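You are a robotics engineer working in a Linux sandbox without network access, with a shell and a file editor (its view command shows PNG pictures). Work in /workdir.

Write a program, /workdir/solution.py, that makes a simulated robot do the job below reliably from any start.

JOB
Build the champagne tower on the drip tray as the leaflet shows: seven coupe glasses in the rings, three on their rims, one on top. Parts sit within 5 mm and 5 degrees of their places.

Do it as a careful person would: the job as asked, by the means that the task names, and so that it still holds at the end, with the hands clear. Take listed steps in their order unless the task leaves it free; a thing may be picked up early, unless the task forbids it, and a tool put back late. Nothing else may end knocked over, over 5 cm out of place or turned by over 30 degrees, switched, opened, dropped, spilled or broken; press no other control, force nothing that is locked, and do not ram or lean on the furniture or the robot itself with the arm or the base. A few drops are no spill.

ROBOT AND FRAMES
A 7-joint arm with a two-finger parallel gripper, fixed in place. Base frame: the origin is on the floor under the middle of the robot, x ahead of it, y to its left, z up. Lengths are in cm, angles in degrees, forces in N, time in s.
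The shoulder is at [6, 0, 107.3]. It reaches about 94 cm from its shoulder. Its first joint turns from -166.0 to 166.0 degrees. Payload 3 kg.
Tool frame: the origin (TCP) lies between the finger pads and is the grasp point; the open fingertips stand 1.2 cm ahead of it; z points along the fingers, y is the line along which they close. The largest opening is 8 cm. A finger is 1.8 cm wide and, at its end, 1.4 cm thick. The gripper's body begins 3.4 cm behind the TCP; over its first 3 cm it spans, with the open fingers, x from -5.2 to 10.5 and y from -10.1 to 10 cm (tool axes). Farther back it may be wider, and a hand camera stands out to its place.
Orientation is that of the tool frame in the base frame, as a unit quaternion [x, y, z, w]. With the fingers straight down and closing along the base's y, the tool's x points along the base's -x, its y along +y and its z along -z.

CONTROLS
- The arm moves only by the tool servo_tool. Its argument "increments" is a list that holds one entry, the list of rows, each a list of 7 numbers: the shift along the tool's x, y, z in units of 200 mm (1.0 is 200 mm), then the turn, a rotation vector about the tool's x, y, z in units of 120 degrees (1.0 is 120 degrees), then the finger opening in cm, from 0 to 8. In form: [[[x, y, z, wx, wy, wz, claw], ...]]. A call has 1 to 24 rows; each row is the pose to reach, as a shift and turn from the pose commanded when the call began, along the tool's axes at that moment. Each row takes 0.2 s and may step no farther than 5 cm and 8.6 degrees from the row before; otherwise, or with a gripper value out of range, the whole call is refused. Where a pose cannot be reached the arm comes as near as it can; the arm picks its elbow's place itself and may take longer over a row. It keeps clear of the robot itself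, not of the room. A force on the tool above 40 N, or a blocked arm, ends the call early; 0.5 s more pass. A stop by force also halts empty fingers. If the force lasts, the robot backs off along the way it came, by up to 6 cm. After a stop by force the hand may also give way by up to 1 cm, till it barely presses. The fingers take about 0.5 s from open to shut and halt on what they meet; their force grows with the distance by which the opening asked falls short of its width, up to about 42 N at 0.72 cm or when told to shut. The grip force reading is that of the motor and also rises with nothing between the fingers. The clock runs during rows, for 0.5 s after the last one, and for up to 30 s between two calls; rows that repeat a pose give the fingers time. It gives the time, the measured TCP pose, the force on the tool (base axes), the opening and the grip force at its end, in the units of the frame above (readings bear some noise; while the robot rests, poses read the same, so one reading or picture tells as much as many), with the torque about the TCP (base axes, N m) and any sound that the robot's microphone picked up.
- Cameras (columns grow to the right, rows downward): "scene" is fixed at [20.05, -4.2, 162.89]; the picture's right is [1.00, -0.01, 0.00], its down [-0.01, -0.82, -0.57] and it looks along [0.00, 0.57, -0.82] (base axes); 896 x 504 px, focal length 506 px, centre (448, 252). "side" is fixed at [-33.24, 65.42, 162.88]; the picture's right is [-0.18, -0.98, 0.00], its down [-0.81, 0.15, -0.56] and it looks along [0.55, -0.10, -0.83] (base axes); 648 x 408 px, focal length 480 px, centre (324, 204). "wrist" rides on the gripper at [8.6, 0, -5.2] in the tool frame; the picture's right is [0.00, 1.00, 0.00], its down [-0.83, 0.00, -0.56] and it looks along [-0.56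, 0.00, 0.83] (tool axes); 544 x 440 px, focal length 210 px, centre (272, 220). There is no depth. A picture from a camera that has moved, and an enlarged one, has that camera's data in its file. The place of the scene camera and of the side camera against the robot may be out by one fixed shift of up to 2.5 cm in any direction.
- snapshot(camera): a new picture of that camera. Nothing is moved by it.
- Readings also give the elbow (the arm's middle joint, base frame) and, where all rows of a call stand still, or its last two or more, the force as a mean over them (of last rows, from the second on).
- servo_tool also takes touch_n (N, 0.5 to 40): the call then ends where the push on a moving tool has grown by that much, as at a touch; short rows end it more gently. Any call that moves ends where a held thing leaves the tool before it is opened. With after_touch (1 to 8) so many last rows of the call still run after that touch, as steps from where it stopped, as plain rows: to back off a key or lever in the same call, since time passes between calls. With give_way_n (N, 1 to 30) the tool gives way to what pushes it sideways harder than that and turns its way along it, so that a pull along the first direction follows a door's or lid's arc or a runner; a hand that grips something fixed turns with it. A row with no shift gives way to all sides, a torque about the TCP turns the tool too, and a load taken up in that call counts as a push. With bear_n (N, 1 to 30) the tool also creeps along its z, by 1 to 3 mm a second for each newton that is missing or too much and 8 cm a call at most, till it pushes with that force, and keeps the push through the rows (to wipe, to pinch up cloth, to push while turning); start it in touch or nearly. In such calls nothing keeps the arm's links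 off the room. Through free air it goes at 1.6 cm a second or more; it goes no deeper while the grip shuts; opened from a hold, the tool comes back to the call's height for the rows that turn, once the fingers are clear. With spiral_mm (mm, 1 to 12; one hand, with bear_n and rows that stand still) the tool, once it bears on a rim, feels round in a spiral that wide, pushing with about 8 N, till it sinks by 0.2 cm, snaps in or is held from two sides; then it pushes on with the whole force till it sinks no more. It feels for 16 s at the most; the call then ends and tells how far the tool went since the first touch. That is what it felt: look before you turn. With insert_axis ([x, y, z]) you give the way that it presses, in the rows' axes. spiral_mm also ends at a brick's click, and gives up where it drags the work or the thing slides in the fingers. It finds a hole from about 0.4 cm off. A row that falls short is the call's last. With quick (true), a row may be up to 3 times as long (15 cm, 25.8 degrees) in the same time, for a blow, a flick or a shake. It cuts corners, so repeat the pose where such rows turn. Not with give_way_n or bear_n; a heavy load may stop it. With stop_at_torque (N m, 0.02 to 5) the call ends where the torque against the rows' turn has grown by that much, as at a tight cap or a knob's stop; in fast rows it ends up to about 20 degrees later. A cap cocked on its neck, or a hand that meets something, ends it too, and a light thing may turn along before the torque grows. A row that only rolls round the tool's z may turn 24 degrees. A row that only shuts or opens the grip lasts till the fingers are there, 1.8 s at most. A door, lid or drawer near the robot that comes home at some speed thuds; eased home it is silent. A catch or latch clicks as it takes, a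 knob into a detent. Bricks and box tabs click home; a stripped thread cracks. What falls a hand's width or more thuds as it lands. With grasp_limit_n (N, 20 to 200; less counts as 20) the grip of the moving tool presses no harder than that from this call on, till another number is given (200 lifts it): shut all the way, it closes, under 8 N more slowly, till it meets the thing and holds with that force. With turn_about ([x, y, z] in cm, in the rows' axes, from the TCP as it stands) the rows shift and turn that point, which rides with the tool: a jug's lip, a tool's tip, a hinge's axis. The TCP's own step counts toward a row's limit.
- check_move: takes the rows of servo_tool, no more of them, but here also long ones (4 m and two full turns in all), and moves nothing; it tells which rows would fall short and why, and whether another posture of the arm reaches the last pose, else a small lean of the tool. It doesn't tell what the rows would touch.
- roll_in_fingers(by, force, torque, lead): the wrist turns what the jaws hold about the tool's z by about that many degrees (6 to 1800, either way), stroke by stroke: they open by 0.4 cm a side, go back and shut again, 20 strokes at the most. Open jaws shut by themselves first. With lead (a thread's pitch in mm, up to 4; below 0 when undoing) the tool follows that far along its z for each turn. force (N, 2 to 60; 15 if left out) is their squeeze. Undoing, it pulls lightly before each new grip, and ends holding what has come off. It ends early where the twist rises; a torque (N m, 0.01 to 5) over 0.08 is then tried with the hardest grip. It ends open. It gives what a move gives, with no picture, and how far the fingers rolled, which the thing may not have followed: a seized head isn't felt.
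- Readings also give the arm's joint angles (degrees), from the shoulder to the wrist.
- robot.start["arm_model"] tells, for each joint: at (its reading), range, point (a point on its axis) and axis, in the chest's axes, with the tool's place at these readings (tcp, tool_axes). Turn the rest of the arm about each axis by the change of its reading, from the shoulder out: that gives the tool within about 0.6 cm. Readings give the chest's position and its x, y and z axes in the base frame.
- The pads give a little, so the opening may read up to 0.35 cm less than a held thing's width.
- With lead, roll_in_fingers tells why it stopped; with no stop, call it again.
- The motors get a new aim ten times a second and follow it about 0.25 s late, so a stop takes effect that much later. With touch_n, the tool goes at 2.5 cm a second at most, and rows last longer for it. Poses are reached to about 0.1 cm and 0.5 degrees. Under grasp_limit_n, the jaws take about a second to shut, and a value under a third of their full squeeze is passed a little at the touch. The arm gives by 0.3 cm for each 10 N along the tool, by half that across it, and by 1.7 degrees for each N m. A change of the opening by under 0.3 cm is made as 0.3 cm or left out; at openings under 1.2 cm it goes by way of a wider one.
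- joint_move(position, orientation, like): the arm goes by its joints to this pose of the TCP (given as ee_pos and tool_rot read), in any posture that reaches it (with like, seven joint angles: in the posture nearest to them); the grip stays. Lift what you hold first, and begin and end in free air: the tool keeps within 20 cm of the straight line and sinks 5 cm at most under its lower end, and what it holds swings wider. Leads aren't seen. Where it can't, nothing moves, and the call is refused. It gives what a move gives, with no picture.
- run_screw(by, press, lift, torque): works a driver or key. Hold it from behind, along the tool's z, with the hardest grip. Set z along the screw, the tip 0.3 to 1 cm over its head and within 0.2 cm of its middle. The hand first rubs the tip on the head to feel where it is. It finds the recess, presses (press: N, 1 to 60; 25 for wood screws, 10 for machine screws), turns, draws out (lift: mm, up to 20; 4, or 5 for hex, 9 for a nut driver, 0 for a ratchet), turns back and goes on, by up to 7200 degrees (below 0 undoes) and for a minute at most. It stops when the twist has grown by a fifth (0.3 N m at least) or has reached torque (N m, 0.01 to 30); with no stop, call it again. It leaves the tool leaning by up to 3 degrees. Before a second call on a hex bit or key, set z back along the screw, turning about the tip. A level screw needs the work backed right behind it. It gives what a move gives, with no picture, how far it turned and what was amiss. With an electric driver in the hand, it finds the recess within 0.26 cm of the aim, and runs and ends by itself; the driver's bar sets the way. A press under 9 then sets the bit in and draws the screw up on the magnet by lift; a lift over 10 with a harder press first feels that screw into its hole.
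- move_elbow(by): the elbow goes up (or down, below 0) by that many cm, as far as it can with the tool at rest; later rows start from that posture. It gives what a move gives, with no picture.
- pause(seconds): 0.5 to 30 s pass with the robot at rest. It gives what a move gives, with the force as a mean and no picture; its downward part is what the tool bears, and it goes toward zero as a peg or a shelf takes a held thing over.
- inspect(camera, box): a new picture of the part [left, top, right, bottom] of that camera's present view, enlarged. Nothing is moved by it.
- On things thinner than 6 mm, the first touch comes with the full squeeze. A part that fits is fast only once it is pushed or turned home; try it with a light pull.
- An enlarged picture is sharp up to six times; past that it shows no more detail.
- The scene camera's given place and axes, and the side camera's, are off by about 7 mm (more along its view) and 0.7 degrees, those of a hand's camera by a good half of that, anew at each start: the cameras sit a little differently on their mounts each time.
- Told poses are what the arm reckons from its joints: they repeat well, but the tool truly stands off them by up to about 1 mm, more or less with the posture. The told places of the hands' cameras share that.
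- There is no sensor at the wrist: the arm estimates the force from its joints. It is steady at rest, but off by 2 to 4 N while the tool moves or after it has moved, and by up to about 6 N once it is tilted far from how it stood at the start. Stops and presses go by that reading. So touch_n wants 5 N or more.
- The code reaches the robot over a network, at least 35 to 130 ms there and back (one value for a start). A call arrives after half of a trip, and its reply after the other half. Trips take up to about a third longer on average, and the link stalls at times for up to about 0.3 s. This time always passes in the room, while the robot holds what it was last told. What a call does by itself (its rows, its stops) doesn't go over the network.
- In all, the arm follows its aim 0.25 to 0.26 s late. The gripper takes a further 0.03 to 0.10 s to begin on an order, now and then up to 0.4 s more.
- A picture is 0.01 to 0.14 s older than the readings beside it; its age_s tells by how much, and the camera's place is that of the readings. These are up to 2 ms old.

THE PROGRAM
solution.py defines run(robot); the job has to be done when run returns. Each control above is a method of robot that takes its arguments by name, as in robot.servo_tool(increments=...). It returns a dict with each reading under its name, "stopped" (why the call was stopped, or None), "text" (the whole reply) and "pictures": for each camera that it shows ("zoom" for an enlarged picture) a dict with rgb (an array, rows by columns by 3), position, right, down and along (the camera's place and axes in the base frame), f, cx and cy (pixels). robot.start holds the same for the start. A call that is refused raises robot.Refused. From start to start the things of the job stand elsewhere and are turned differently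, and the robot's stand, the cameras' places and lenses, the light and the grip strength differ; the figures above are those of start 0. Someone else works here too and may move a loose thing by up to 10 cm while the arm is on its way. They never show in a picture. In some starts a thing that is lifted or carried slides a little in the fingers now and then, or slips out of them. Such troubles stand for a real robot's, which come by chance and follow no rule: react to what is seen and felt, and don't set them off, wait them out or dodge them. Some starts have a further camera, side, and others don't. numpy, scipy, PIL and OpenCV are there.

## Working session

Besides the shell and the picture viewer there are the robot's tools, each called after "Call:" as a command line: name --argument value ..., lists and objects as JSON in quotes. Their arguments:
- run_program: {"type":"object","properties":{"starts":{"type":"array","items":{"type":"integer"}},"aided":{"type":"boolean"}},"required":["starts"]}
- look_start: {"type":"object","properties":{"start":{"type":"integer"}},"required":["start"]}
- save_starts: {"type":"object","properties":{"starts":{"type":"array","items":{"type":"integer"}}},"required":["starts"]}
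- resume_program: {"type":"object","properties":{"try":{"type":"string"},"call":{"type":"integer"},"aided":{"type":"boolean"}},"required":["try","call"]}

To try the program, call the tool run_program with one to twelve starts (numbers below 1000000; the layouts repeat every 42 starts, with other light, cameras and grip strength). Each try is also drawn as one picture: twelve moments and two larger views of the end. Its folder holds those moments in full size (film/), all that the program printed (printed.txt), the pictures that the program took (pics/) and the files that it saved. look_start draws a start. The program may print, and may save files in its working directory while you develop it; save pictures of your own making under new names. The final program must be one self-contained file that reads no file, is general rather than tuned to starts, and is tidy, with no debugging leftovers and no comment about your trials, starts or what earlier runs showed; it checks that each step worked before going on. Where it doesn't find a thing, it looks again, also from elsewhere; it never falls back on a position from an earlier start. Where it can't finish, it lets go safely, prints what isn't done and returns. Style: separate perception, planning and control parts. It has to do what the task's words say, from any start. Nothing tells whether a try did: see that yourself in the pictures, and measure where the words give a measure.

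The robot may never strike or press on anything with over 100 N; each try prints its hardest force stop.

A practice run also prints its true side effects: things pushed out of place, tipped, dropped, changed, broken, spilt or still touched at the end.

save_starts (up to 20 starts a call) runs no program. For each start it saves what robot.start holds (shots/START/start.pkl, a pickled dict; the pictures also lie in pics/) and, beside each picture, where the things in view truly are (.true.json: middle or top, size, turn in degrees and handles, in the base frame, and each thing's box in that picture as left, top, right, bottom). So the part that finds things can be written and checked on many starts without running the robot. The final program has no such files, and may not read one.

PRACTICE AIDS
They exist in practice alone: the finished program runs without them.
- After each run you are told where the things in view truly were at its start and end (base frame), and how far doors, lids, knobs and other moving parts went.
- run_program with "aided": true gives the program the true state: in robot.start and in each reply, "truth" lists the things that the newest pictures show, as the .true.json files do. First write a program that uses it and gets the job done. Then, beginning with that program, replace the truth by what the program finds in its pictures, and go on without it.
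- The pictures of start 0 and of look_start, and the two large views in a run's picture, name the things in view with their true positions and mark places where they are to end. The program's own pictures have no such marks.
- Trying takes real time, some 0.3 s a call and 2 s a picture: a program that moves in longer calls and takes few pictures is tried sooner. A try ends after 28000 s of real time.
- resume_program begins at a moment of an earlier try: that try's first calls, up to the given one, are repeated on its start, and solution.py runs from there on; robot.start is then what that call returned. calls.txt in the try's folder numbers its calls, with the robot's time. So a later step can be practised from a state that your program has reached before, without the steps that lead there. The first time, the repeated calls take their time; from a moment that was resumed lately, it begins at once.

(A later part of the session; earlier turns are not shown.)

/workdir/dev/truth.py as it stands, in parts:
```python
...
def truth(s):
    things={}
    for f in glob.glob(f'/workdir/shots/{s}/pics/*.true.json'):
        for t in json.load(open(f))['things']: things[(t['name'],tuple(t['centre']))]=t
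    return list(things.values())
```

View /workdir/v/m2.png

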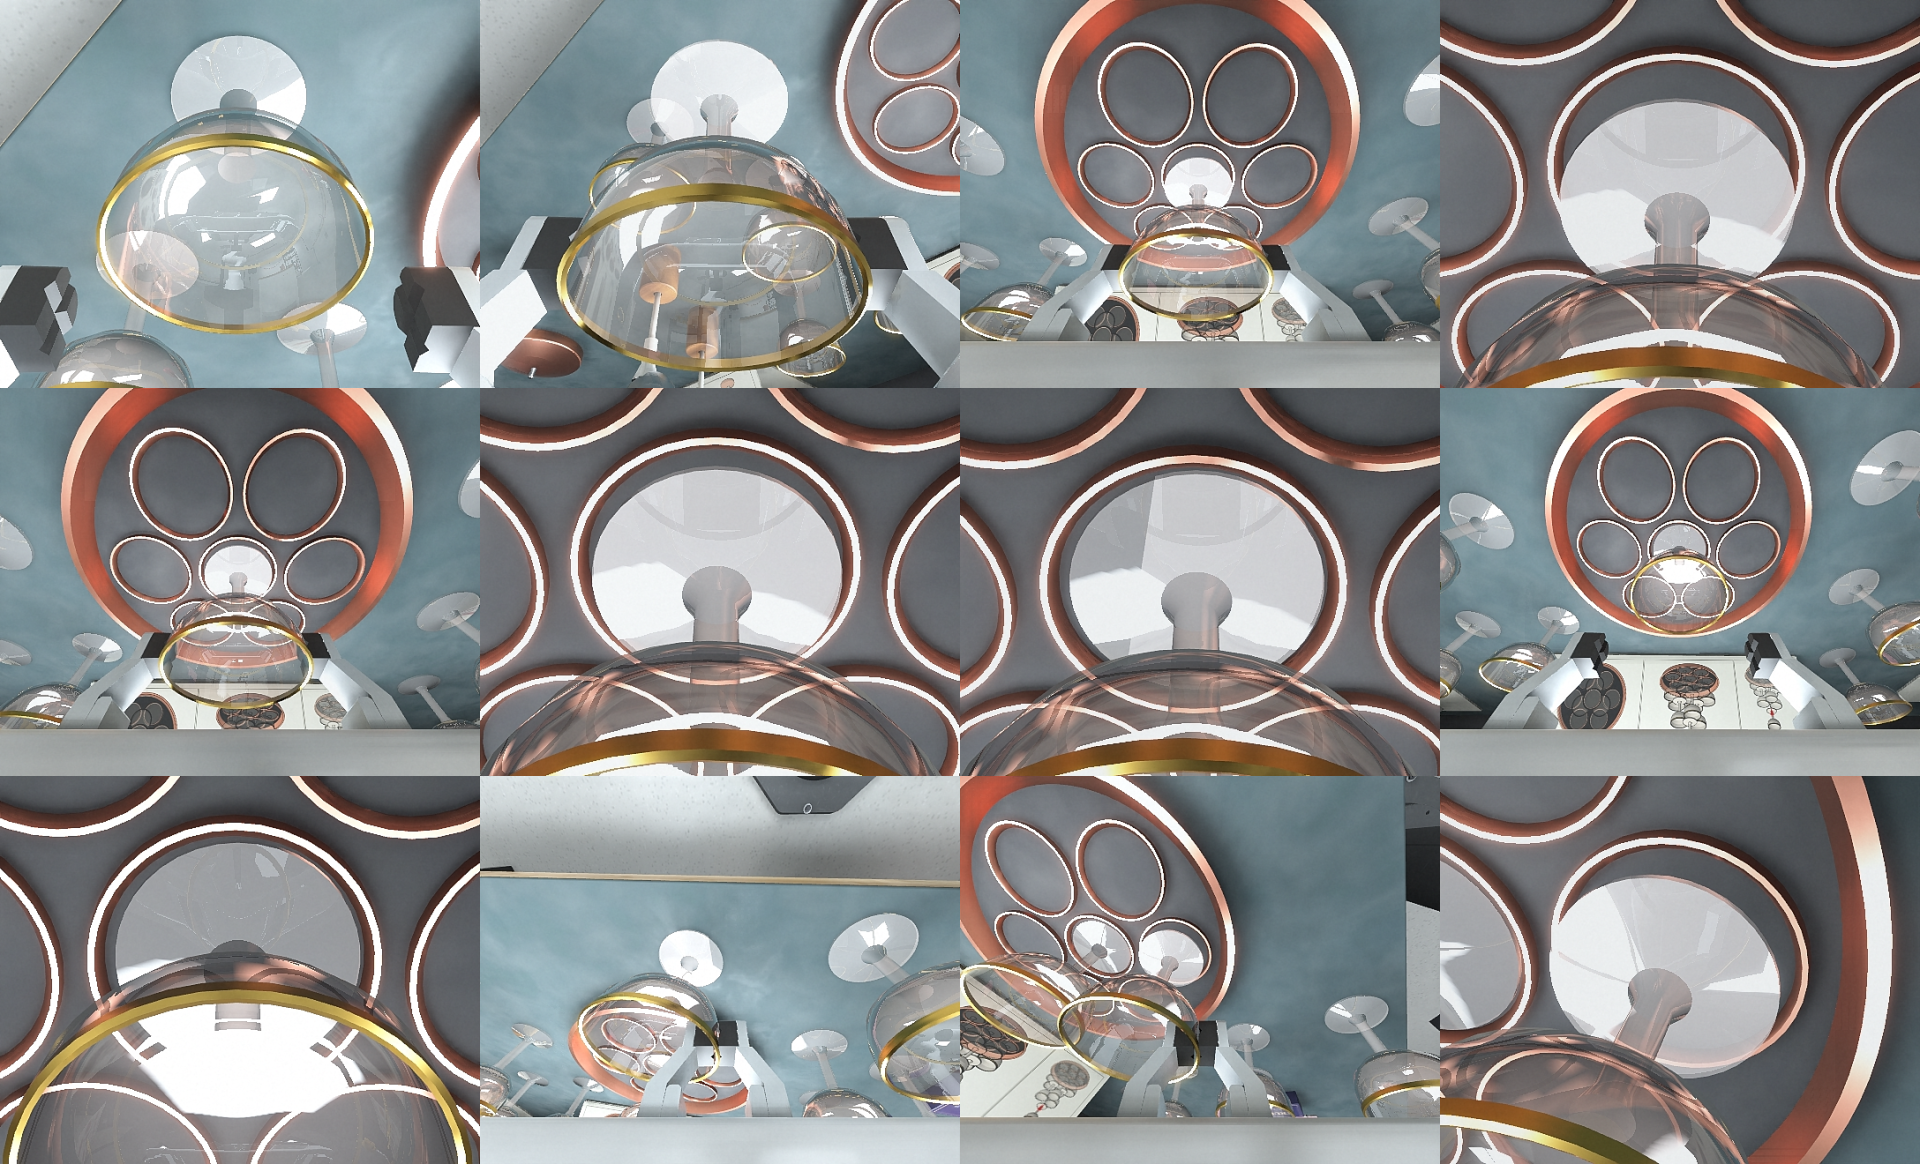

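```bash
cd /workdir; cat > dev/geom.py <<'E'
import pickle,sys,cv2,numpy as np
from scipy.optimize import least_squares
from scipy.spatial.transform import Rotation as Rot
from scipy.ndimage import map_coordinates, gaussian_filter1d
np.set_printoptions(precision=3,suppress=True,linewidth=200)
L=pickle.load(open('runs/007_start4/log.pkl','rb'))
def proj(pic,m,P):
    A=np.stack([pic['right'],pic['down'],pic['along']],1)
    pos=pic['position']+A@m[:3]; A=A@Rot.from_rotvec(m[3:]/57.3).as_matrix()
    d=(P-pos)@A
    return np.stack([pic['cx']+pic['f']*d[...,0]/d[...,2],pic['cy']+pic['f']*d[...,1]/d[...,2]],-1),d[...,2]
th=np.arange(60)*np.pi/30; U=np.stack([np.cos(th),np.sin(th),0*th],1)
def rings(t,g):
    a=np.radians(t[3]+np.arange(6)*60); C=np.r_[[[0,0,0]],g[0]*np.stack([np.cos(a),np.sin(a),0*a],1)]+t[:3]
    return C[:,None]+g[1]*U
def measure(img,u,d,f,W,kind):
    t=np.roll(u,-1,-2)-np.roll(u,1,-2); n=np.stack([t[...,1],-t[...,0]],-1); n/=np.linalg.norm(n,axis=-1,keepdims=True)
    u=u.reshape(-1,2);n=n.reshape(-1,2);d=d.ravel()
    sc=f/d; s=np.linspace(-W,W,81)
    X=u[:,None]+n[:,None]*(s[None,:,None]*sc[:,None,None])
    pr=map_coordinates(img,[X[...,1]-.5,X[...,0]-.5],order=1,cval=np.nan)
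    off=np.full(len(u),np.nan); wid=off.copy()
    for i,p in enumerate(pr):
        if np.isnan(p).any(): continue
        if kind=='edge':
            g=np.abs(gaussian_filter1d(p,2,order=1)); k=g[5:-5].argmax()+5
            if g[k]>1.5: off[i]=s[k]
            continue
        k=p[15:-15].argmax()+15
        lo=max(p[:k].min(),p[k:].min())
        if p[k]-lo<25: continue
        h=(p[k]+lo)/2
        a=k
        while p[a]>h: a-=1
        b=k
        while p[b]>h: b+=1
        sa=s[a]+(h-p[a])/(p[a+1]-p[a])*(s[1]-s[0]); sb=s[b]-(h-p[b])/(p[b-1]-p[b])*(s[1]-s[0])
        off[i]=(sa+sb)/2; wid[i]=sb-sa
    ok=~np.isnan(off)
    return ok,u+n*(off*sc)[:,None],n,sc,wid
def model(x,tag):
    t=x[6:10]; g=x[10:12]
    if tag.startswith('tray'): return rings(t,g)
    return np.array([x[12],x[13],x[14]])+x[15]*U
x=np.r_[np.zeros(6),60.8,20.5,75,-45,7.5,3.32,56.7,-1.3,82.7,3.55]
V=[l for l in L if l['tag'] in('tray','trayz','glass','glassz')]
for it in range(4):
    M=[]
    for l in V:
        im=l['pic']['rgb'].astype(float); img=im[...,1] if l['tag'].startswith('tray') else im[...,1]-im[...,2]
        u,d=proj(l['pic'],x[:6],model(x,l['tag'])); M.append(measure(img,u,d,l['pic']['f'],.6 if it==0 else .45,'ridge'))
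    def res(x,split=False):
        o=[]
        for l,(ok,m,n,sc,w) in zip(V,M):
            u,_=proj(l['pic'],x[:6],model(x,l['tag'])); o.append((((u.reshape(-1,2)-m)*n).sum(1)/sc)[ok]*(1 if l['tag'][0]=='t' else 2))
        return o if split else np.concatenate(o)
    r=least_squares(res,x,loss='soft_l1',f_scale=.03); x=r.x; print(x,np.median(np.abs(r.fun)))
for l,o,m in zip(V,res(x,True),M):
    ok,mm,n,sc,w=m
    def r2(d):
        u,_=proj(l['pic'],x[:6],model(x,l['tag'])+d); return (((u.reshape(-1,2)-mm)*n).sum(1)/sc)[ok]
    q=least_squares(r2,np.zeros(3),loss='soft_l1',f_scale=.03)
    q2=least_squares(lambda d:r2(np.r_[d,0]),np.zeros(2),loss='soft_l1',f_scale=.03)
    print(l['tag'],len(o),'%.3f'%np.median(np.abs(o)),'shift',q.x,q2.x,'%.3f'%np.median(np.abs(q.fun)),'w %.2f'%np.nanmedian(w))
# foot radius
for l in L:
    if l['tag']=='glassz':
        P=np.array([x[12],x[13],74.1])+3.0*U; u,d=proj(l['pic'],x[:6],P)
        ok,m,n,sc,w=measure(l['pic']['rgb'].astype(float).mean(2),u,d,l['pic']['f'],.3,'edge')
        def r3(v):
            u,_=proj(l['pic'],x[:6],np.array([v[0],v[1],74.1])+v[2]*U); return (((u-m)*n).sum(1)/sc)[ok]
        q=least_squares(r3,[x[12],x[13],3],loss='soft_l1',f_scale=.02); print('foot',ok.sum(),q.x,np.median(np.abs(q.fun)))
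E
python3 dev/geom.py
```

```text
[  0.18    0.199  -0.426  -0.121   0.074  -0.088  60.804  20.584  74.945 -45.079   7.609   3.368  56.675  -1.272  82.794   3.521] 0.011583271662344257
[  0.179   0.206  -0.428  -0.11    0.079  -0.095  60.804  20.584  74.947 -45.07    7.61    3.373  56.674  -1.272  82.8     3.525] 0.010942689821134647
[  0.179   0.206  -0.428  -0.11    0.079  -0.095  60.804  20.584  74.947 -45.07    7.61    3.373  56.674  -1.272  82.8     3.524] 0.010929502292624781
[  0.179   0.206  -0.428  -0.11    0.079  -0.095  60.804  20.584  74.947 -45.07    7.61    3.373  56.674  -1.272  82.8     3.524] 0.010925051183306184
tray 420 0.015 shift [-0.016  0.003 -0.014] [-0.017  0.006] 0.010 w 0.21
trayz 388 0.013 shift [-0.014 -0.002 -0.031] [-0.018  0.007] 0.007 w 0.18
tray 420 0.012 shift [ 0.013  0.002 -0.011] [0.01  0.004] 0.011 w 0.20
trayz 396 0.010 shift [ 0.016  0.003 -0.009] [0.013 0.004] 0.008 w 0.18
tray 398 0.010 shift [0.002 0.005 0.022] [0.005 0.006] 0.009 w 0.20
trayz 394 0.008 shift [-0.001  0.007  0.018] [0.002 0.008] 0.006 w 0.18
tray 376 0.011 shift [ 0.011 -0.007  0.001] [ 0.011 -0.006] 0.009 w 0.19
trayz 376 0.010 shift [ 0.012 -0.008 -0.005] [ 0.009 -0.01 ] 0.008 w 0.17
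tray 420 0.013 shift [-0.    -0.01   0.033] [ 0.004 -0.005] 0.013 w 0.22
trayz 404 0.008 shift [-0.007 -0.009  0.038] [-0.001 -0.003] 0.005 w 0.18
tray 420 0.011 shift [-0.005  0.001  0.004] [-0.005  0.002] 0.011 w 0.21
trayz 390 0.006 shift [-0.004  0.003 -0.002] [-0.004  0.002] 0.006 w 0.18
tray 420 0.010 shift [ 0.005 -0.003 -0.017] [ 0.007 -0.004] 0.009 w 0.21
trayz 380 0.007 shift [ 0.002 -0.006 -0.013] [ 0.004 -0.006] 0.006 w 0.18
tray 420 0.011 shift [-0.007  0.006 -0.004] [-0.007  0.005] 0.009 w 0.22
trayz 400 0.010 shift [-0.012  0.006  0.002] [-0.012  0.006] 0.005 w 0.18
tray 395 0.011 shift [ 0.003 -0.011 -0.014] [-0.001 -0.015] 0.008 w 0.18
trayz 159 0.009 shift [-0.002 -0.014  0.002] [-0.001 -0.013] 0.004 w 0.16
glass 38 0.031 shift [ 0.004  0.021 -0.009] [-0.001  0.02 ] 0.008 w 0.25
glassz 57 0.055 shift [ 0.006 -0.036  0.015] [ 0.014 -0.036] 0.014 w 0.13
glass 55 0.033 shift [ 0.005  0.025 -0.004] [0.003 0.027] 0.007 w 0.22
glassz 60 0.033 shift [ 0.017 -0.005 -0.01 ] [0.014 0.003] 0.013 w 0.17
glass 54 0.027 shift [-0.026 -0.001 -0.001] [-0.026 -0.002] 0.009 w 0.23
glassz 60 0.028 shift [-0.036 -0.013  0.028] [-0.027  0.005] 0.015 w 0.20
glass 49 0.025 shift [ 0.01  -0.006 -0.009] [ 0.016 -0.008] 0.006 w 0.24
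glassz 60 0.028 shift [-0.036  0.007 -0.021] [-0.025  0.001] 0.023 w 0.17
glass 55 0.027 shift [ 0.008  0.009 -0.018] [0.004 0.002] 0.011 w 0.27
glassz 60 0.024 shift [-0.004  0.004  0.009] [-0.002  0.007] 0.012 w 0.18
glass 48 0.035 shift [-0.016 -0.019  0.025] [-0.005 -0.017] 0.020 w 0.22
glassz 60 0.061 shift [-0.007 -0.034  0.055] [ 0.018 -0.033] 0.017 w 0.12
glass 48 0.029 shift [ 0.002 -0.002 -0.015] [-0.016 -0.003] 0.011 w 0.24
glassz 60 0.066 shift [-0.012 -0.009  0.008] [-0.003 -0.008] 0.029 w 0.16
glass 50 0.031 shift [0.004 0.019 0.014] [0.017 0.021] 0.015 w 0.22
glassz 60 0.056 shift [-0.011  0.004  0.027] [0.014 0.008] 0.021 w 0.18
foot 56 [56.709 -1.259  2.921] 0.007657705079915238
foot 58 [56.704 -1.285  2.919] 0.006748815413989722
foot 55 [56.679 -1.214  2.924] 0.00663465629953975
foot 59 [56.648 -1.231  2.921] 0.004478462758487679
foot 59 [56.697 -1.23   2.916] 0.006420351633941297
foot 57 [56.699 -1.273  2.921] 0.008238429507981057
foot 53 [56.782 -1.26   2.923] 0.007369612040841544
foot 59 [56.755 -1.244  2.925] 0.006691694195873773
```

```bash
cd /workdir; mkdir -p src; cat > src/0_head.py <<'E'
"""Build a champagne tower of eleven coupes (7 + 3 + 1) on the drip tray.

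Perception fits the tray's rings and the glasses' gold rims in the pictures and carves out the
free room; planning picks slots, grips and ways; control moves the arm and checks every step.
Lengths are in cm and angles in degrees. A glass's place is the middle of its foot's underside.
"""
from dataclasses import dataclass, replace

import cv2
import numpy as np
from scipy import ndimage
from scipy.optimize import least_squares
from scipy.spatial.transform import Rotation

UP = np.array([0.0, 0.0, 1.0])

GLASS_HEIGHT = 8.8
GLASS_RADIUS = 3.65
GOLD_HEIGHT = 8.72          # middle line of the gold band
GOLD_RADIUS = 3.53
FOOT_RADIUS = 2.92
FOOT_EDGE = 0.1             # height of the foot's outline
WALL_FLARE = 7.0            # slope of the bowl's wall at the rim
WALL_RADIUS = 3.45

TRAY_RADIUS = 12.9          # heights of the tray count from the table
TRAY_HEIGHT = 1.9
TRAY_FLOOR = 0.5
RING_TOP = 0.93
RING_RADIUS = 3.37
RING_PITCH = 7.6

TALLEST = 30.0              # room left over the table for things not seen yet


class Trouble(Exception):
    """A step did not work as planned."""


def unit(angle):
    """Level unit vectors with the given headings."""
    a = np.radians(angle)
    return np.stack([np.cos(a), np.sin(a), np.zeros_like(a)], -1)


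def heading(vector):
    return np.degrees(np.arctan2(vector[..., 1], vector[..., 0]))


def level_distance(a, b):
    return np.linalg.norm((np.asarray(a) - b)[..., :2], axis=-1)


def wrap(angle, period=360.0):
    return (angle + period / 2) % period - period / 2


def turn(rotation_vector):
    return Rotation.from_rotvec(np.array(rotation_vector, float), degrees=True).as_matrix()


def turn_vector(matrix):
    return Rotation.from_matrix(matrix).as_rotvec(degrees=True)


@dataclass(frozen=True, eq=False)
class Tray:
    centre: np.ndarray      # on the table
    yaw: float              # heading of one outer ring

    def rings(self):
        return self.centre + np.vstack([np.zeros(3), RING_PITCH * unit(self.yaw + 60.0 * np.arange(6))])


@dataclass(frozen=True, eq=False)
class Glass:
    foot: np.ndarray
    axis: np.ndarray

    @property
    def tilt(self):
        return float(np.degrees(np.arccos(np.clip(self.axis[2], -1, 1))))

    @property
    def top(self):
        return self.foot + GLASS_HEIGHT * self.axis

E
cat > src/1_perception.py <<'E'

# ---------------------------------------------------------------------------------------------
# Perception
# ---------------------------------------------------------------------------------------------

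class View:
    """A picture with its camera. The mount is the camera's shift and turn from its told pose."""

    def __init__(self, picture, mount=None):
        self.rgb = np.asarray(picture["rgb"], np.float32)
        self.told_place = np.array(picture["position"], float)
        self.told_axes = np.column_stack([picture["right"], picture["down"], picture["along"]])
        self.focal = float(picture["f"])
        self.middle = np.array([picture["cx"], picture["cy"]], float)
        self.size = np.array(self.rgb.shape[1::-1])
        self.remount(np.zeros(6) if mount is None else mount)

    def remount(self, mount):
        self.place = self.told_place + self.told_axes @ mount[:3]
        self.axes = self.told_axes @ turn(mount[3:])

    def project(self, points):
        """Pixels of points, and the pixels that one cm covers there (NaN behind the camera)."""
        local = (points - self.place) @ self.axes
        scale = self.focal / np.where(local[..., 2] > 1.0, local[..., 2], np.nan)
        return self.middle + local[..., :2] * scale[..., None], scale

    def sample(self, image, points, outside=0.0):
        """The image's values at a two-dimensional array of points."""
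        pixels = np.nan_to_num(self.project(points)[0] - 0.5, nan=-9.0).astype(np.float32)
        return cv2.remap(image.astype(np.float32), np.clip(pixels, -9, 9999), None, cv2.INTER_LINEAR,
                         borderValue=outside)

    def box(self, points, border):
        """The part of the picture that holds the points."""
        pixels = self.project(points)[0].reshape(-1, 2)
        low = np.clip(np.nanmin(pixels, 0) - border, 0, self.size - 32)
        high = np.clip(np.nanmax(pixels, 0) + border, low + 32, self.size)
        return [int(v) for v in (*low, *high)]

    @property
    def green(self):
        return self.rgb[..., 1]

    @property
    def gold(self):
        return self.rgb[..., 1] - self.rgb[..., 2]

    @property
    def copper(self):
        red, green, blue = np.moveaxis(cv2.GaussianBlur(self.rgb, (0, 0), 0.8), 2, 0)
        redness = (red - green) / (red + 20)
        return (redness > 0.14) & (green - blue > -0.1 * (red - green)) & (green - blue < 0.9 * (red - green))


def plane(centre, half, step):
    """A level square grid of points."""
    ticks = step * np.arange(-round(half / step), round(half / step) + 1)
    x, y = np.meshgrid(ticks, ticks, indexing="ij")
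    return centre + np.dstack([x, y, np.zeros_like(x)])


def band(inner, outer, step):
    """A kernel that averages over a ring-shaped band."""
    radius = np.linalg.norm(plane(np.zeros(3), outer + step, step), axis=2)
    kernel = np.clip(np.minimum(radius - inner, outer - radius) / step + 0.5, 0, 1)
    return (kernel / kernel.sum()).astype(np.float32)


def average(image, kernel):
    return cv2.filter2D(image, -1, kernel, borderType=cv2.BORDER_CONSTANT)


def thin_lines(image, width):
    return cv2.morphologyEx(np.ascontiguousarray(image), cv2.MORPH_TOPHAT,
                            cv2.getStructuringElement(cv2.MORPH_ELLIPSE, (width, width)))


def circle(centre, radius, axis=UP, count=60):
    across = np.cross([0.0, 1.0, 0.0], axis)
    across /= np.linalg.norm(across)
    spokes = unit(np.arange(count) * 360.0 / count)
    return centre + radius * (spokes[:, :1] * across + spokes[:, 1:2] * np.cross(axis, across))


class Trace:
    """Where a picture shows the lines (or outlines) that are expected near some circles."""

    def __init__(self, view, image, circles, reach, contrast, outline=False):
        pixels, scale = view.project(circles)
        along = np.roll(pixels, -1, -2) - np.roll(pixels, 1, -2)
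        normal = np.stack([along[..., 1], -along[..., 0]], -1)
        normal /= np.linalg.norm(normal, axis=-1, keepdims=True) + 1e-9
        pixels, normal, scale = pixels.reshape(-1, 2), normal.reshape(-1, 2), scale.ravel()
        offsets = np.linspace(-reach, reach, 41)
        spots = pixels[:, None] + (normal * scale[:, None])[:, None] * offsets[:, None] - 0.5
        spots = np.nan_to_num(spots, nan=-9.0)
        profiles = ndimage.map_coordinates(image, [spots[..., 1], spots[..., 0]], order=1, cval=np.nan)
        self.in_view = ~np.isnan(profiles).any(1)
        profiles = np.nan_to_num(profiles)
        if outline:
            profiles = 6 * np.abs(ndimage.gaussian_filter1d(profiles, 1.5, axis=1, order=1, mode="nearest"))
        index = np.arange(len(offsets))
        peak = profiles[:, 5:-5].argmax(1)[:, None] + 5
        top = np.take_along_axis(profiles, peak, 1)
        base = np.maximum(np.where(index < peak, profiles, np.inf).min(1),
                          np.where(index > peak, profiles, np.inf).min(1))[:, None]
        excess = profiles - (base + 0.3 * (top - base))
        run = np.cumsum(excess <= 0, 1)
        weight = np.clip(excess, 0, 0.2 * np.abs(top - base)) * (run == np.take_along_axis(run, peak, 1))
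        shift = weight @ offsets / (weight.sum(1) + 1e-9)
        self.view = view
        self.found = self.in_view & ((top - base)[:, 0] > contrast)
        self.pixels = (pixels + normal * (shift * scale)[:, None])[self.found]
        self.normal = (normal / scale[:, None])[self.found]

    def errors(self, circles):
        """How far, in cm across the line of sight, the circles lie from what was found."""
        pixels = self.view.project(circles)[0].reshape(-1, 2)[self.found]
        return np.nan_to_num(((pixels - self.pixels) * self.normal).sum(1), nan=5.0)

    def support(self, circles, within=0.08):
        """The share of the circles that the picture confirms."""
        return np.sum(np.abs(self.errors(circles)) < within) / len(self.found)


def solve(errors, start, scale):
    return least_squares(errors, start, loss="cauchy", f_scale=scale, max_nfev=30).x


def ring_circles(tray):
    return np.array([circle(c + RING_TOP * UP, RING_RADIUS) for c in tray.rings()])


def spot_tray(view, around, half, heights):
    """A rough place of the tray from its copper wall: (score, centre on the table)."""
    step, copper, best = 0.5, view.copper, (0.0, None)
    wall, outside, inside = band(11.2, 12.6, step), band(13.8, 15.5, step), band(0.0, 9.5, step)
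    for height in heights:
        grid = plane(np.array([around[0], around[1], height + 0.7 * TRAY_HEIGHT]), half, step)
        seen = view.sample(copper, grid)
        score = (average(seen, wall) - average(seen, outside)) * (average(seen, inside) < 0.6)
        cell = np.unravel_index(score.argmax(), score.shape)
        if score[cell] > best[0]:
            best = (float(score[cell]), np.array([*grid[cell][:2], height]))
    return best


def match_rings(view, centre, heights):
    """The best match of the seven rings near a rough centre, sought along the line of sight."""
    step, best = 0.15, (-1.0, None)
    lines = np.clip(thin_lines(view.green, 7) / 40, 0, 1)
    yaws = np.arange(0.0, 60.0, 1.5)
    shifts = np.rint(RING_PITCH * unit(yaws[:, None] + 60.0 * np.arange(6))[..., :2] / step).astype(int)
    kernel = band(RING_RADIUS - 0.2, RING_RADIUS + 0.2, step)
    for height in heights:
        middle = view.place + (centre - view.place) * (height - view.place[2]) / (centre[2] - view.place[2])
        grid = plane(middle + RING_TOP * UP, 14.0, step)
        fit = average(view.sample(lines, grid), kernel)
        low, high = len(grid) // 2 - 15, len(grid) // 2 + 16
        for yaw, ring_shifts in zip(yaws, shifts):
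            score = fit[low:high, low:high] + sum(fit[low + i:high + i, low + j:high + j] for i, j in ring_shifts)
            i, j = np.unravel_index(score.argmax(), score.shape)
            if score[i, j] > best[0]:
                best = (score[i, j], Tray(grid[low + i, low + j] - RING_TOP * UP, yaw))
    return best[1]


def fit_tray(views, tray, mount=None, free_height=True):
    """Refine the tray and, if a mount is given, the hand camera's mount with it.

    Gives the tray, the mount and the share of the rings that each view confirms.
    """
    def unpack(values):
        if mount is not None:
            for view in views:
                view.remount(values[4:])
        return ring_circles(Tray(values[:3], values[3]))

    def errors(values):
        circles = unpack(values)
        pull = [0.05 * values[4:], [0.0 if free_height else 30 * (values[2] - tray.centre[2])]]
        return np.concatenate([trace.errors(circles) for trace in traces] + pull)

    values = np.concatenate([tray.centre, [tray.yaw], [] if mount is None else mount])
    for reach, scale in ((0.8, 0.3), (0.6, 0.1), (0.45, 0.04)):
        traces = [Trace(view, view.green, unpack(values), reach, 18) for view in views]
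        values = solve(errors, values, scale)
    circles = unpack(values)
    return Tray(values[:3], values[3]), values[4:], [trace.support(circles) for trace in traces]


def find_tray(view, around, half, heights):
    """The tray in a picture of the hand camera, or None."""
    _, centre = spot_tray(view, around, half, heights)
    if centre is None:
        return None
    free_height = len(heights) > 1
    tray = match_rings(view, centre, centre[2] + (np.arange(-3.0, 3.1, 0.6) if free_height else np.zeros(1)))
    tray, _, (support,) = fit_tray([view], tray, free_height=free_height)
    return tray if support > 0.45 else None


def gold_circle(glass):
    return circle(glass.foot + GOLD_HEIGHT * glass.axis, GOLD_RADIUS, glass.axis)


def foot_circle(glass):
    return circle(glass.foot + FOOT_EDGE * glass.axis, FOOT_RADIUS, glass.axis)


def fit_standing(view, foot, reach=0.9):
    """Refine the place of a glass that stands upright at a known height: (foot, support)."""
    def rim(values):
        return gold_circle(Glass(np.append(values, foot[2]), UP))

    values = np.array(foot[:2])
    for span, scale in ((reach, 0.2), (0.5, 0.05)):
        trace = Trace(view, view.gold, rim(values), span, 12)
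        if trace.found.sum() < 10:
            return foot, 0.0
        values = solve(lambda v: trace.errors(rim(v)), values, scale)
    return np.append(values, foot[2]), trace.support(rim(values), 0.12)


def fit_glass(view, guess):
    """Place and tilt of a glass seen from close by, from its rim and its foot: (glass, support)."""
    def unpack(values):
        axis = turn([values[3], values[4], 0.0]) @ guess.axis
        return Glass(guess.top + values[:3] - GLASS_HEIGHT * axis, axis)

    def errors(values):
        glass = unpack(values)
        parts = [rim.errors(gold_circle(glass)), 0.002 * values[3:]]
        return np.concatenate(parts + ([foot.errors(foot_circle(glass))] if foot else []))

    values, foot = np.zeros(5), None
    for reach, scale in ((1.2, 0.3), (0.7, 0.1), (0.5, 0.04)):
        rim = Trace(view, view.gold, gold_circle(unpack(values)), reach, 15)
        if rim.found.sum() < 20:
            return guess, 0.0
        values = solve(errors, values, scale)
    for reach in (0.45, 0.3):
        foot = Trace(view, view.green, foot_circle(unpack(values)), reach, 8, outline=True)
        values = solve(errors, values, 0.04)
    return unpack(values), rim.support(gold_circle(unpack(values)), 0.1)


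def find_glasses(view, around, half):
    """The glasses that stand upright at the height of the point around: [(foot, support)]."""
    step = 0.25
    lines = np.clip((thin_lines(cv2.GaussianBlur(view.gold, (0, 0), 0.6), 9) - 6) / 14, 0, 1)
    grid = plane(around + GOLD_HEIGHT * UP, half, step)
    seen = view.sample(lines, grid)
    score = average(cv2.dilate(seen, np.ones((2, 2))), band(GOLD_RADIUS - 0.15, GOLD_RADIUS + 0.15, step))
    score -= average(seen, band(1.5, GOLD_RADIUS - 0.9, step))
    peaks = (score > 0.3) & (score == ndimage.maximum_filter(score, 21))
    found = []
    for centre in grid[peaks][np.argsort(-score[peaks])][:20]:
        foot, support = fit_standing(view, centre - GOLD_HEIGHT * UP)
        if support > 0.5 and all(level_distance(foot, other) > 6 for other, _ in found):
            found.append((foot, support))
    return found

E
cat src/0_head.py src/1_perception.py > dev/lib.py; cat > dev/t_tray.py <<'E'
import sys,pickle,time; sys.path.insert(0,'dev')
from lib import *; from truth import truth
np.set_printoptions(precision=1,suppress=True,linewidth=200)
for s in range(40):
    d=pickle.load(open(f'shots/{s}/start.pkl','rb')); tr=[t for t in truth(s) if t['name']=='drip tray'][0]; c=np.array([*tr['centre'][:2],74])
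    o=[];t=time.time()
    for cam,p in d['pictures'].items():
        sc,x=spot_tray(View(p),[6,0],90,np.arange(61,92,3.))
        o.append('%s %.2f %s'%(cam,sc,None if x is None else x-c))
    print(s,' | '.join(o),'%.1fs'%(time.time()-t))
E
python3 dev/t_tray.py
```

```text
0 scene 0.49 [-0.9 -0.8  2. ] | wrist 0.59 [-1.9 -0.3  2. ] | side 0.49 [-0.4  0.2 -1. ] 0.7s
1 scene 0.53 [-0.6  1.2  2. ] | wrist 0.31 [  6.4  12.7 -10. ] | side 0.60 [0.9 1.7 2. ] 0.7s
2 scene 0.61 [ 1.4 -2.7  2. ] | wrist 0.63 [-2.1 -0.2  2. ] | side 0.65 [-0.6  3.8  2. ] 0.7s
3 scene 0.65 [-3.5 -2.5  2. ] | wrist 0.55 [ 0.5  0.  -1. ] | side 0.53 [-1.5  0.  -1. ] 0.7s
4 scene 0.63 [ 0.2 -4.   2. ] | wrist 0.57 [ 0.7  0.  -1. ] | side 0.56 [ 1.2 -1.5 -1. ] 0.7s
5 scene 0.56 [-0.6 -2.7  2. ] | wrist 0.65 [ 0.4  0.8 -1. ] | side 0.62 [-2.1  1.8  2. ] 0.7s
6 scene 0.63 [-2.5 -3.   2. ] | wrist 0.52 [-0.5  0.5  2. ] | side 0.48 [ 0.  0. -1.] 0.7s
7 scene 0.59 [-1.  -1.9 -1. ] | wrist 0.64 [-1.  -0.4  2. ] | side 0.57 [ 1.5  0.1 -1. ] 0.7s
8 scene 0.58 [ 0.7  2.4 -1. ] | wrist 0.57 [ 1.2  0.4 -1. ] | side 0.56 [ 0.7 -0.1 -1. ] 0.7s
9 scene 0.60 [-2.9  0.2  2. ] | wrist 0.30 [ 0.1 -0.3 -1. ] | side 0.68 [-0.4  2.2  2. ] 0.7s
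10 scene 0.67 [-4.5  2.7  2. ] | wrist 0.35 [ 0.5  0.2 -1. ] | side 0.57 [-0.5 -0.3 -1. ] 0.7s
11 scene 0.55 [1.5 0.3 2. ] | wrist 0.25 [  5.   10.3 -10. ] | side 0.52 [ 0.5 -0.7 -1. ] 0.7s
12 scene 0.60 [ 0.5 -3.7  2. ] | wrist 0.70 [-1.  -0.2  2. ] | side 0.74 [-1.5 -1.2  2. ] 0.7s
13 scene 0.65 [-2.5  0.2  2. ] | wrist 0.32 [27.5  8.2  2. ] | side 0.64 [-4.   1.7  2. ] 0.7s
14 scene 0.63 [ 0.9 -4.   2. ] | wrist 0.57 [-0.1 -0.5 -1. ] | side 0.68 [-2.1  1.   2. ] 0.7s
15 scene 0.61 [-0.5  1.   2. ] | wrist 0.57 [ 0.5  1.  -1. ] | side 0.65 [-1.5  1.5  2. ] 0.7s
16 scene 0.59 [ 1.   0.3 -1. ] | wrist 0.56 [-2.5  0.8  2. ] | side 0.58 [0.5 0.8 2. ] 0.7s
17 scene 0.56 [ 1.   0.7 -1. ] | wrist 0.54 [ 1.5  0.2 -1. ] | side 0.49 [-2.  -0.3 -1. ] 0.7s
18 scene 0.54 [-2.6 -1.3 -1. ] | wrist 0.56 [ 0.4  1.2 -1. ] | side 0.46 [-2.6 -0.3  2. ] 0.6s
19 scene 0.55 [ 0.5 -1.5  2. ] | wrist 0.59 [ 0.5  0.  -1. ] | side 0.22 [31.  66.5 -1. ] 0.6s
20 scene 0.60 [-3.   4.5  5. ] | wrist 0.57 [ 0.5  0.5 -1. ] | side 0.58 [ 0.5  5.5 -4. ] 0.6s
21 scene 0.62 [-0.5 -4.2  2. ] | wrist 0.52 [ 1.5 -0.2 -1. ] | side 0.65 [ 2.  -9.7  5. ] 0.6s
22 scene 0.61 [-1.1  1.2 -4. ] | wrist 0.43 [-2.1 -0.8  2. ] | side 0.55 [ 1.4 -0.8 -1. ] 0.6s
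23 scene 0.61 [-0.5 -2.5  2. ] | wrist 0.57 [-1.5 -0.5  2. ] | side 0.53 [ 0.5  0.5 -1. ] 0.6s
24 scene 0.54 [-1.4  0.2 -1. ] | wrist 0.54 [ 0.6 -0.8 -1. ] | side 0.49 [-0.4  0.7 -1. ] 0.6s
25 scene 0.62 [-2.   1.5  2. ] | wrist 0.57 [-1.5 -1.5  2. ] | side 0.61 [-2.5  3.   2. ] 0.6s
26 scene 0.57 [ 1.2 -1.  -1. ] | wrist 0.70 [ 0.2  0.  -1. ] | side 0.61 [ 6.2  0.5 -4. ] 0.7s
27 scene 0.60 [-0.8  1.  -1. ] | wrist 0.57 [-1.3  2.   2. ] | side 0.58 [0.2 5.  2. ] 0.7s
28 scene 0.63 [ 1.6  0.2 -1. ] | wrist 0.44 [-2.4 -0.8  2. ] | side 0.59 [0.1 1.7 2. ] 0.6s
29 scene 0.58 [ 0.  -1.9  2. ] | wrist 0.66 [-1.5 -0.9  2. ] | side 0.54 [-3.5 -2.4  2. ] 0.7s
30 scene 0.64 [-3.1  0.7  2. ] | wrist 0.21 [  5.4  14.7 -13. ] | side 0.58 [-0.6 -0.8  2. ] 0.7s
31 scene 0.57 [-2.1  0.3  2. ] | wrist 0.27 [-1.1 -2.2  2. ] | side 0.56 [ 3.4 -1.7 -4. ] 0.7s
32 scene 0.71 [-2.5  3.   2. ] | wrist 0.54 [ 1.5  1.5 -1. ] | side 0.63 [-3.5  2.   2. ] 0.7s
33 scene 0.54 [ 0.6 -3.3  2. ] | wrist 0.26 [ 65.1 -50.8 -13. ] | side 0.59 [ 4.1 -2.3 -4. ] 0.7s
34 scene 0.56 [-1.   1.1  2. ] | wrist 0.39 [ 1.  -0.4 -1. ] | side 0.56 [ 0.   2.1 -1. ] 0.7s
35 scene 0.63 [-3.8  0.9  2. ] | wrist 0.57 [-1.3 -0.1  2. ] | side 0.57 [ 0.2 -2.6  2. ] 0.7s
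36 scene 0.59 [-7.6  0.7  2. ] | wrist 0.64 [-0.1 -0.3 -1. ] | side 0.61 [-1.6 -4.3  2. ] 0.7s
37 scene 0.59 [ 0.5  0.  -1. ] | wrist 0.56 [-2.   1.5  2. ] | side 0.51 [ 4.5  3.5 -4. ] 0.6s
38 scene 0.54 [-0.5  0.5  2. ] | wrist 0.63 [-1.5  2.   2. ] | side 0.47 [-1.  1. -1.] 0.7s
39 scene 0.55 [-5.5 -0.7  2. ] | wrist 0.57 [-1.   0.3  2. ] | side 0.47 [-1.   0.3 -1. ] 0.7s
```

```bash
cd /workdir; cat > src/2_poses.py <<'E'

# ---------------------------------------------------------------------------------------------
# Planning: poses and ways
# ---------------------------------------------------------------------------------------------

def pointing_down(yaw):
    """Axes of the tool with the fingers straight down and the camera's side at this heading."""
    return np.column_stack([unit(yaw), unit(yaw - 90.0), -UP])


@dataclass(frozen=True, eq=False)
class Pose:
    place: np.ndarray
    axes: np.ndarray

    def shifted(self, shift):
        return Pose(self.place + shift, self.axes)

    def at_height(self, z):
        return Pose(np.array([*self.place[:2], z]), self.axes)


class Ways:
    """Ways that swing about the shoulder and never turn the wrist across its stop."""

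    WRIST_STOP = 45.0       # heading of the camera's side against the arm that the wrist can't pass

    def __init__(self, shoulder):
        self.shoulder = shoulder

    def numbers(self, pose):
        """Heading and distance from the shoulder, height, wrist turn, and the tool's lean."""
        pivot = np.cross(-UP, pose.axes[:, 2])
        lean = turn(pivot / (np.linalg.norm(pivot) + 1e-12) * np.degrees(np.arccos(min(1.0, -pose.axes[2, 2]))))
        yaw, swing = heading(lean.T @ pose.axes[:, 0]), heading(pose.place - self.shoulder)
        wrist = (yaw - swing - self.WRIST_STOP) % 360 + self.WRIST_STOP
        return np.array([swing, level_distance(pose.place, self.shoulder), pose.place[2], wrist,
                         *turn_vector(pointing_down(yaw).T @ pose.axes)])

    def pose(self, numbers):
        swing, distance, z, wrist = numbers[:4]
        place = np.array([*(self.shoulder + distance * unit(swing))[:2], z])
        return Pose(place, pointing_down(swing + wrist) @ turn(numbers[4:]))

    def between(self, start, goal, shares):
        a, b = self.numbers(start), self.numbers(goal)
        return [self.pose(a + (b - a) * share) for share in shares]

    def steps(self, start, goal, shift, angle):
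        """How many even steps of at most this shift and angle the way takes."""
        poses = self.between(start, goal, np.linspace(0, 1, 5))
        return 4 * max(max(np.linalg.norm(b.place - a.place) / shift,
                           np.linalg.norm(turn_vector(a.axes.T @ b.axes)) / angle) for a, b in zip(poses, poses[1:]))

    def sample(self, start, goal, shift, angle):
        count = max(1, int(np.ceil(self.steps(start, goal, shift, angle))))
        return self.between(start, goal, np.arange(1, count + 1) / count)

E
cat > src/4_control.py <<'E'

# ---------------------------------------------------------------------------------------------
# Control
# ---------------------------------------------------------------------------------------------

class Arm:
    """Moves the tool through poses and keeps track of the pose that is commanded."""

    ROWS = 24
    GRIP_FORCE = 22.0
    TOUCH_FORCE = 6.0

    def __init__(self, robot, ways):
        self.robot, self.ways = robot, ways
        self.reading = robot.start
        self.aim = self.pose
        self.opening = 8.0

    @property
    def pose(self):
        return Pose(np.array(self.reading["ee_pos"], float), Rotation.from_quat(self.reading["tool_rot"]).as_matrix())

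    @property
    def width(self):
        return float(self.reading["grip_width"])

    def rows(self, poses):
        return [[[*map(float, self.aim.axes.T @ (pose.place - self.aim.place) / 20.0),
                  *map(float, turn_vector(self.aim.axes.T @ pose.axes) / 120.0), float(self.opening)]
                 for pose in poses]]

    def send(self, poses, **options):
        """One call. Tells whether it ran to its end."""
        self.reading = self.robot.servo_tool(increments=self.rows(poses), **options)
        pose, goal = self.pose, poses[-1]
        miss, twist = pose.place - goal.place, turn_vector(goal.axes.T @ pose.axes)
        arrived = not self.reading["stopped"] and np.linalg.norm(miss) < 1.0 and np.linalg.norm(twist) < 4.0
        self.aim = Pose(goal.place + 0.3 * miss, goal.axes @ turn(0.3 * twist)) if arrived else pose
        return arrived

    def eased(self, start, goal, speed):
        """Runs of rows from start to goal, each of which begins and ends gently."""
        steps = self.ways.steps(start, goal, 4.5 * speed, 7.8 * speed)
        parts = int(steps // (self.ROWS - 3)) + 1
        count = int(np.ceil(steps / parts + 1.6)) if steps > 0.3 else 1
        pace = np.minimum(1.0, 0.4 * np.minimum(np.arange(count, 0, -1), np.arange(1, count + 1)))
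        return [self.ways.between(start, goal, (part + np.cumsum(pace) / pace.sum()) / parts) for part in range(parts)]

    def move(self, *goals, speed=1.0):
        """Go through the goals in free air."""
        calls = [[]]
        for start, goal in zip((self.aim, *goals), goals):
            for run in self.eased(start, goal, speed):
                if len(calls[-1]) + len(run) > self.ROWS:
                    calls.append([])
                calls[-1] += run
        if len(calls[-1]) < self.ROWS:
            calls[-1].append(goals[-1])
        for call in calls:
            if not self.send(call):
                raise Trouble(f"the arm stopped on its way ({self.reading['stopped']})")

    def feel(self, goal, step):
        """Go slowly to the goal and stop at a touch. Tells whether the goal was reached."""
        count = int(np.clip(np.ceil(np.linalg.norm(goal.place - self.aim.place) / step), 1, self.ROWS))
        return self.send(self.ways.between(self.aim, goal, np.arange(1, count + 1) / count),
                         touch_n=self.TOUCH_FORCE)

    def set_fingers(self, opening):
        self.opening = opening
        self.send([self.aim] * 3, grasp_limit_n=self.GRIP_FORCE)

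    def can_follow(self, poses):
        return "every row is in reach" in self.robot.check_move(increments=self.rows(poses))["text"]

E
cat > dev/survey_main.py <<'E'
import pickle,time
def run(robot):
    sh=np.array(robot.start['chest position'])+robot.start['arm_model']['point'][0]
    ways=Ways(sh); arm=Arm(robot,ways); log=[]
    def snap(tag,cam='wrist'):
        r=robot.snapshot(camera=cam); log.append((tag,r['pictures'][cam])); return r['pictures'][cam]
    sc,c=spot_tray(View(robot.start['pictures']['scene']),sh,90,np.arange(61,92,3.))
    def P(pt,z,wrist,lean=0):
        return Pose(np.array([*pt[:2],z]),pointing_down(heading(pt-sh)+wrist)@turn([0,lean,0]))
    z=c[2]+36
    arm.move(arm.aim.at_height(z),P(c,z,180))
    v=View(snap('pan')); tray=find_tray(v,c,15,c[2]+np.arange(-8,9,2.)); print(c,tray)
    views=[v]; c=tray.centre
    for h,w,l in((34,95,0),(19,140,18),(19,220,-18),(34,265,0),(34,350,0)):
        arm.move(P(c,c[2]+h,w,l)); views.append(View(snap('pan')))
    tray,mount,sup=fit_tray(views,tray,np.zeros(6)); print(tray,mount,sup); c=tray.centre
    out=unit(heading(c-sh)); left=unit(heading(c-sh)+90)
    for a,b in((0,12),(27,14),(30,-6),(24,-24),(0,-24),(-24,-24),(-30,-6),(-27,14)):
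        cam=c+a*left+b*out; r=level_distance(cam,sh); az=heading(cam-sh)
        far=r>48
        pose=ways.pose(np.array([az,min(r-10,70),c[2]+42,355,0,32,0]) if far else np.array([az,max(r+9,36),c[2]+42,185,0,15,0]))
        print(a,b,r,robot.check_move(increments=arm.rows([pose]))['text'])
        try: arm.move(pose)
        except Trouble as e: print(e)
        print(arm.reading['joint angles']); snap('grid')
        if a==27 or a==-27:
            for cam in robot.start['pictures']:
                if cam!='wrist': snap(cam,cam)
    pickle.dump(dict(log=log,mount=mount,tray=(tray.centre,tray.yaw),truth=arm.reading.get('truth')),open('log.pkl','wb'))
E
cat src/0_head.py src/1_perception.py src/2_poses.py src/4_control.py dev/survey_main.py > solution.py
```

```text
(no output)
```

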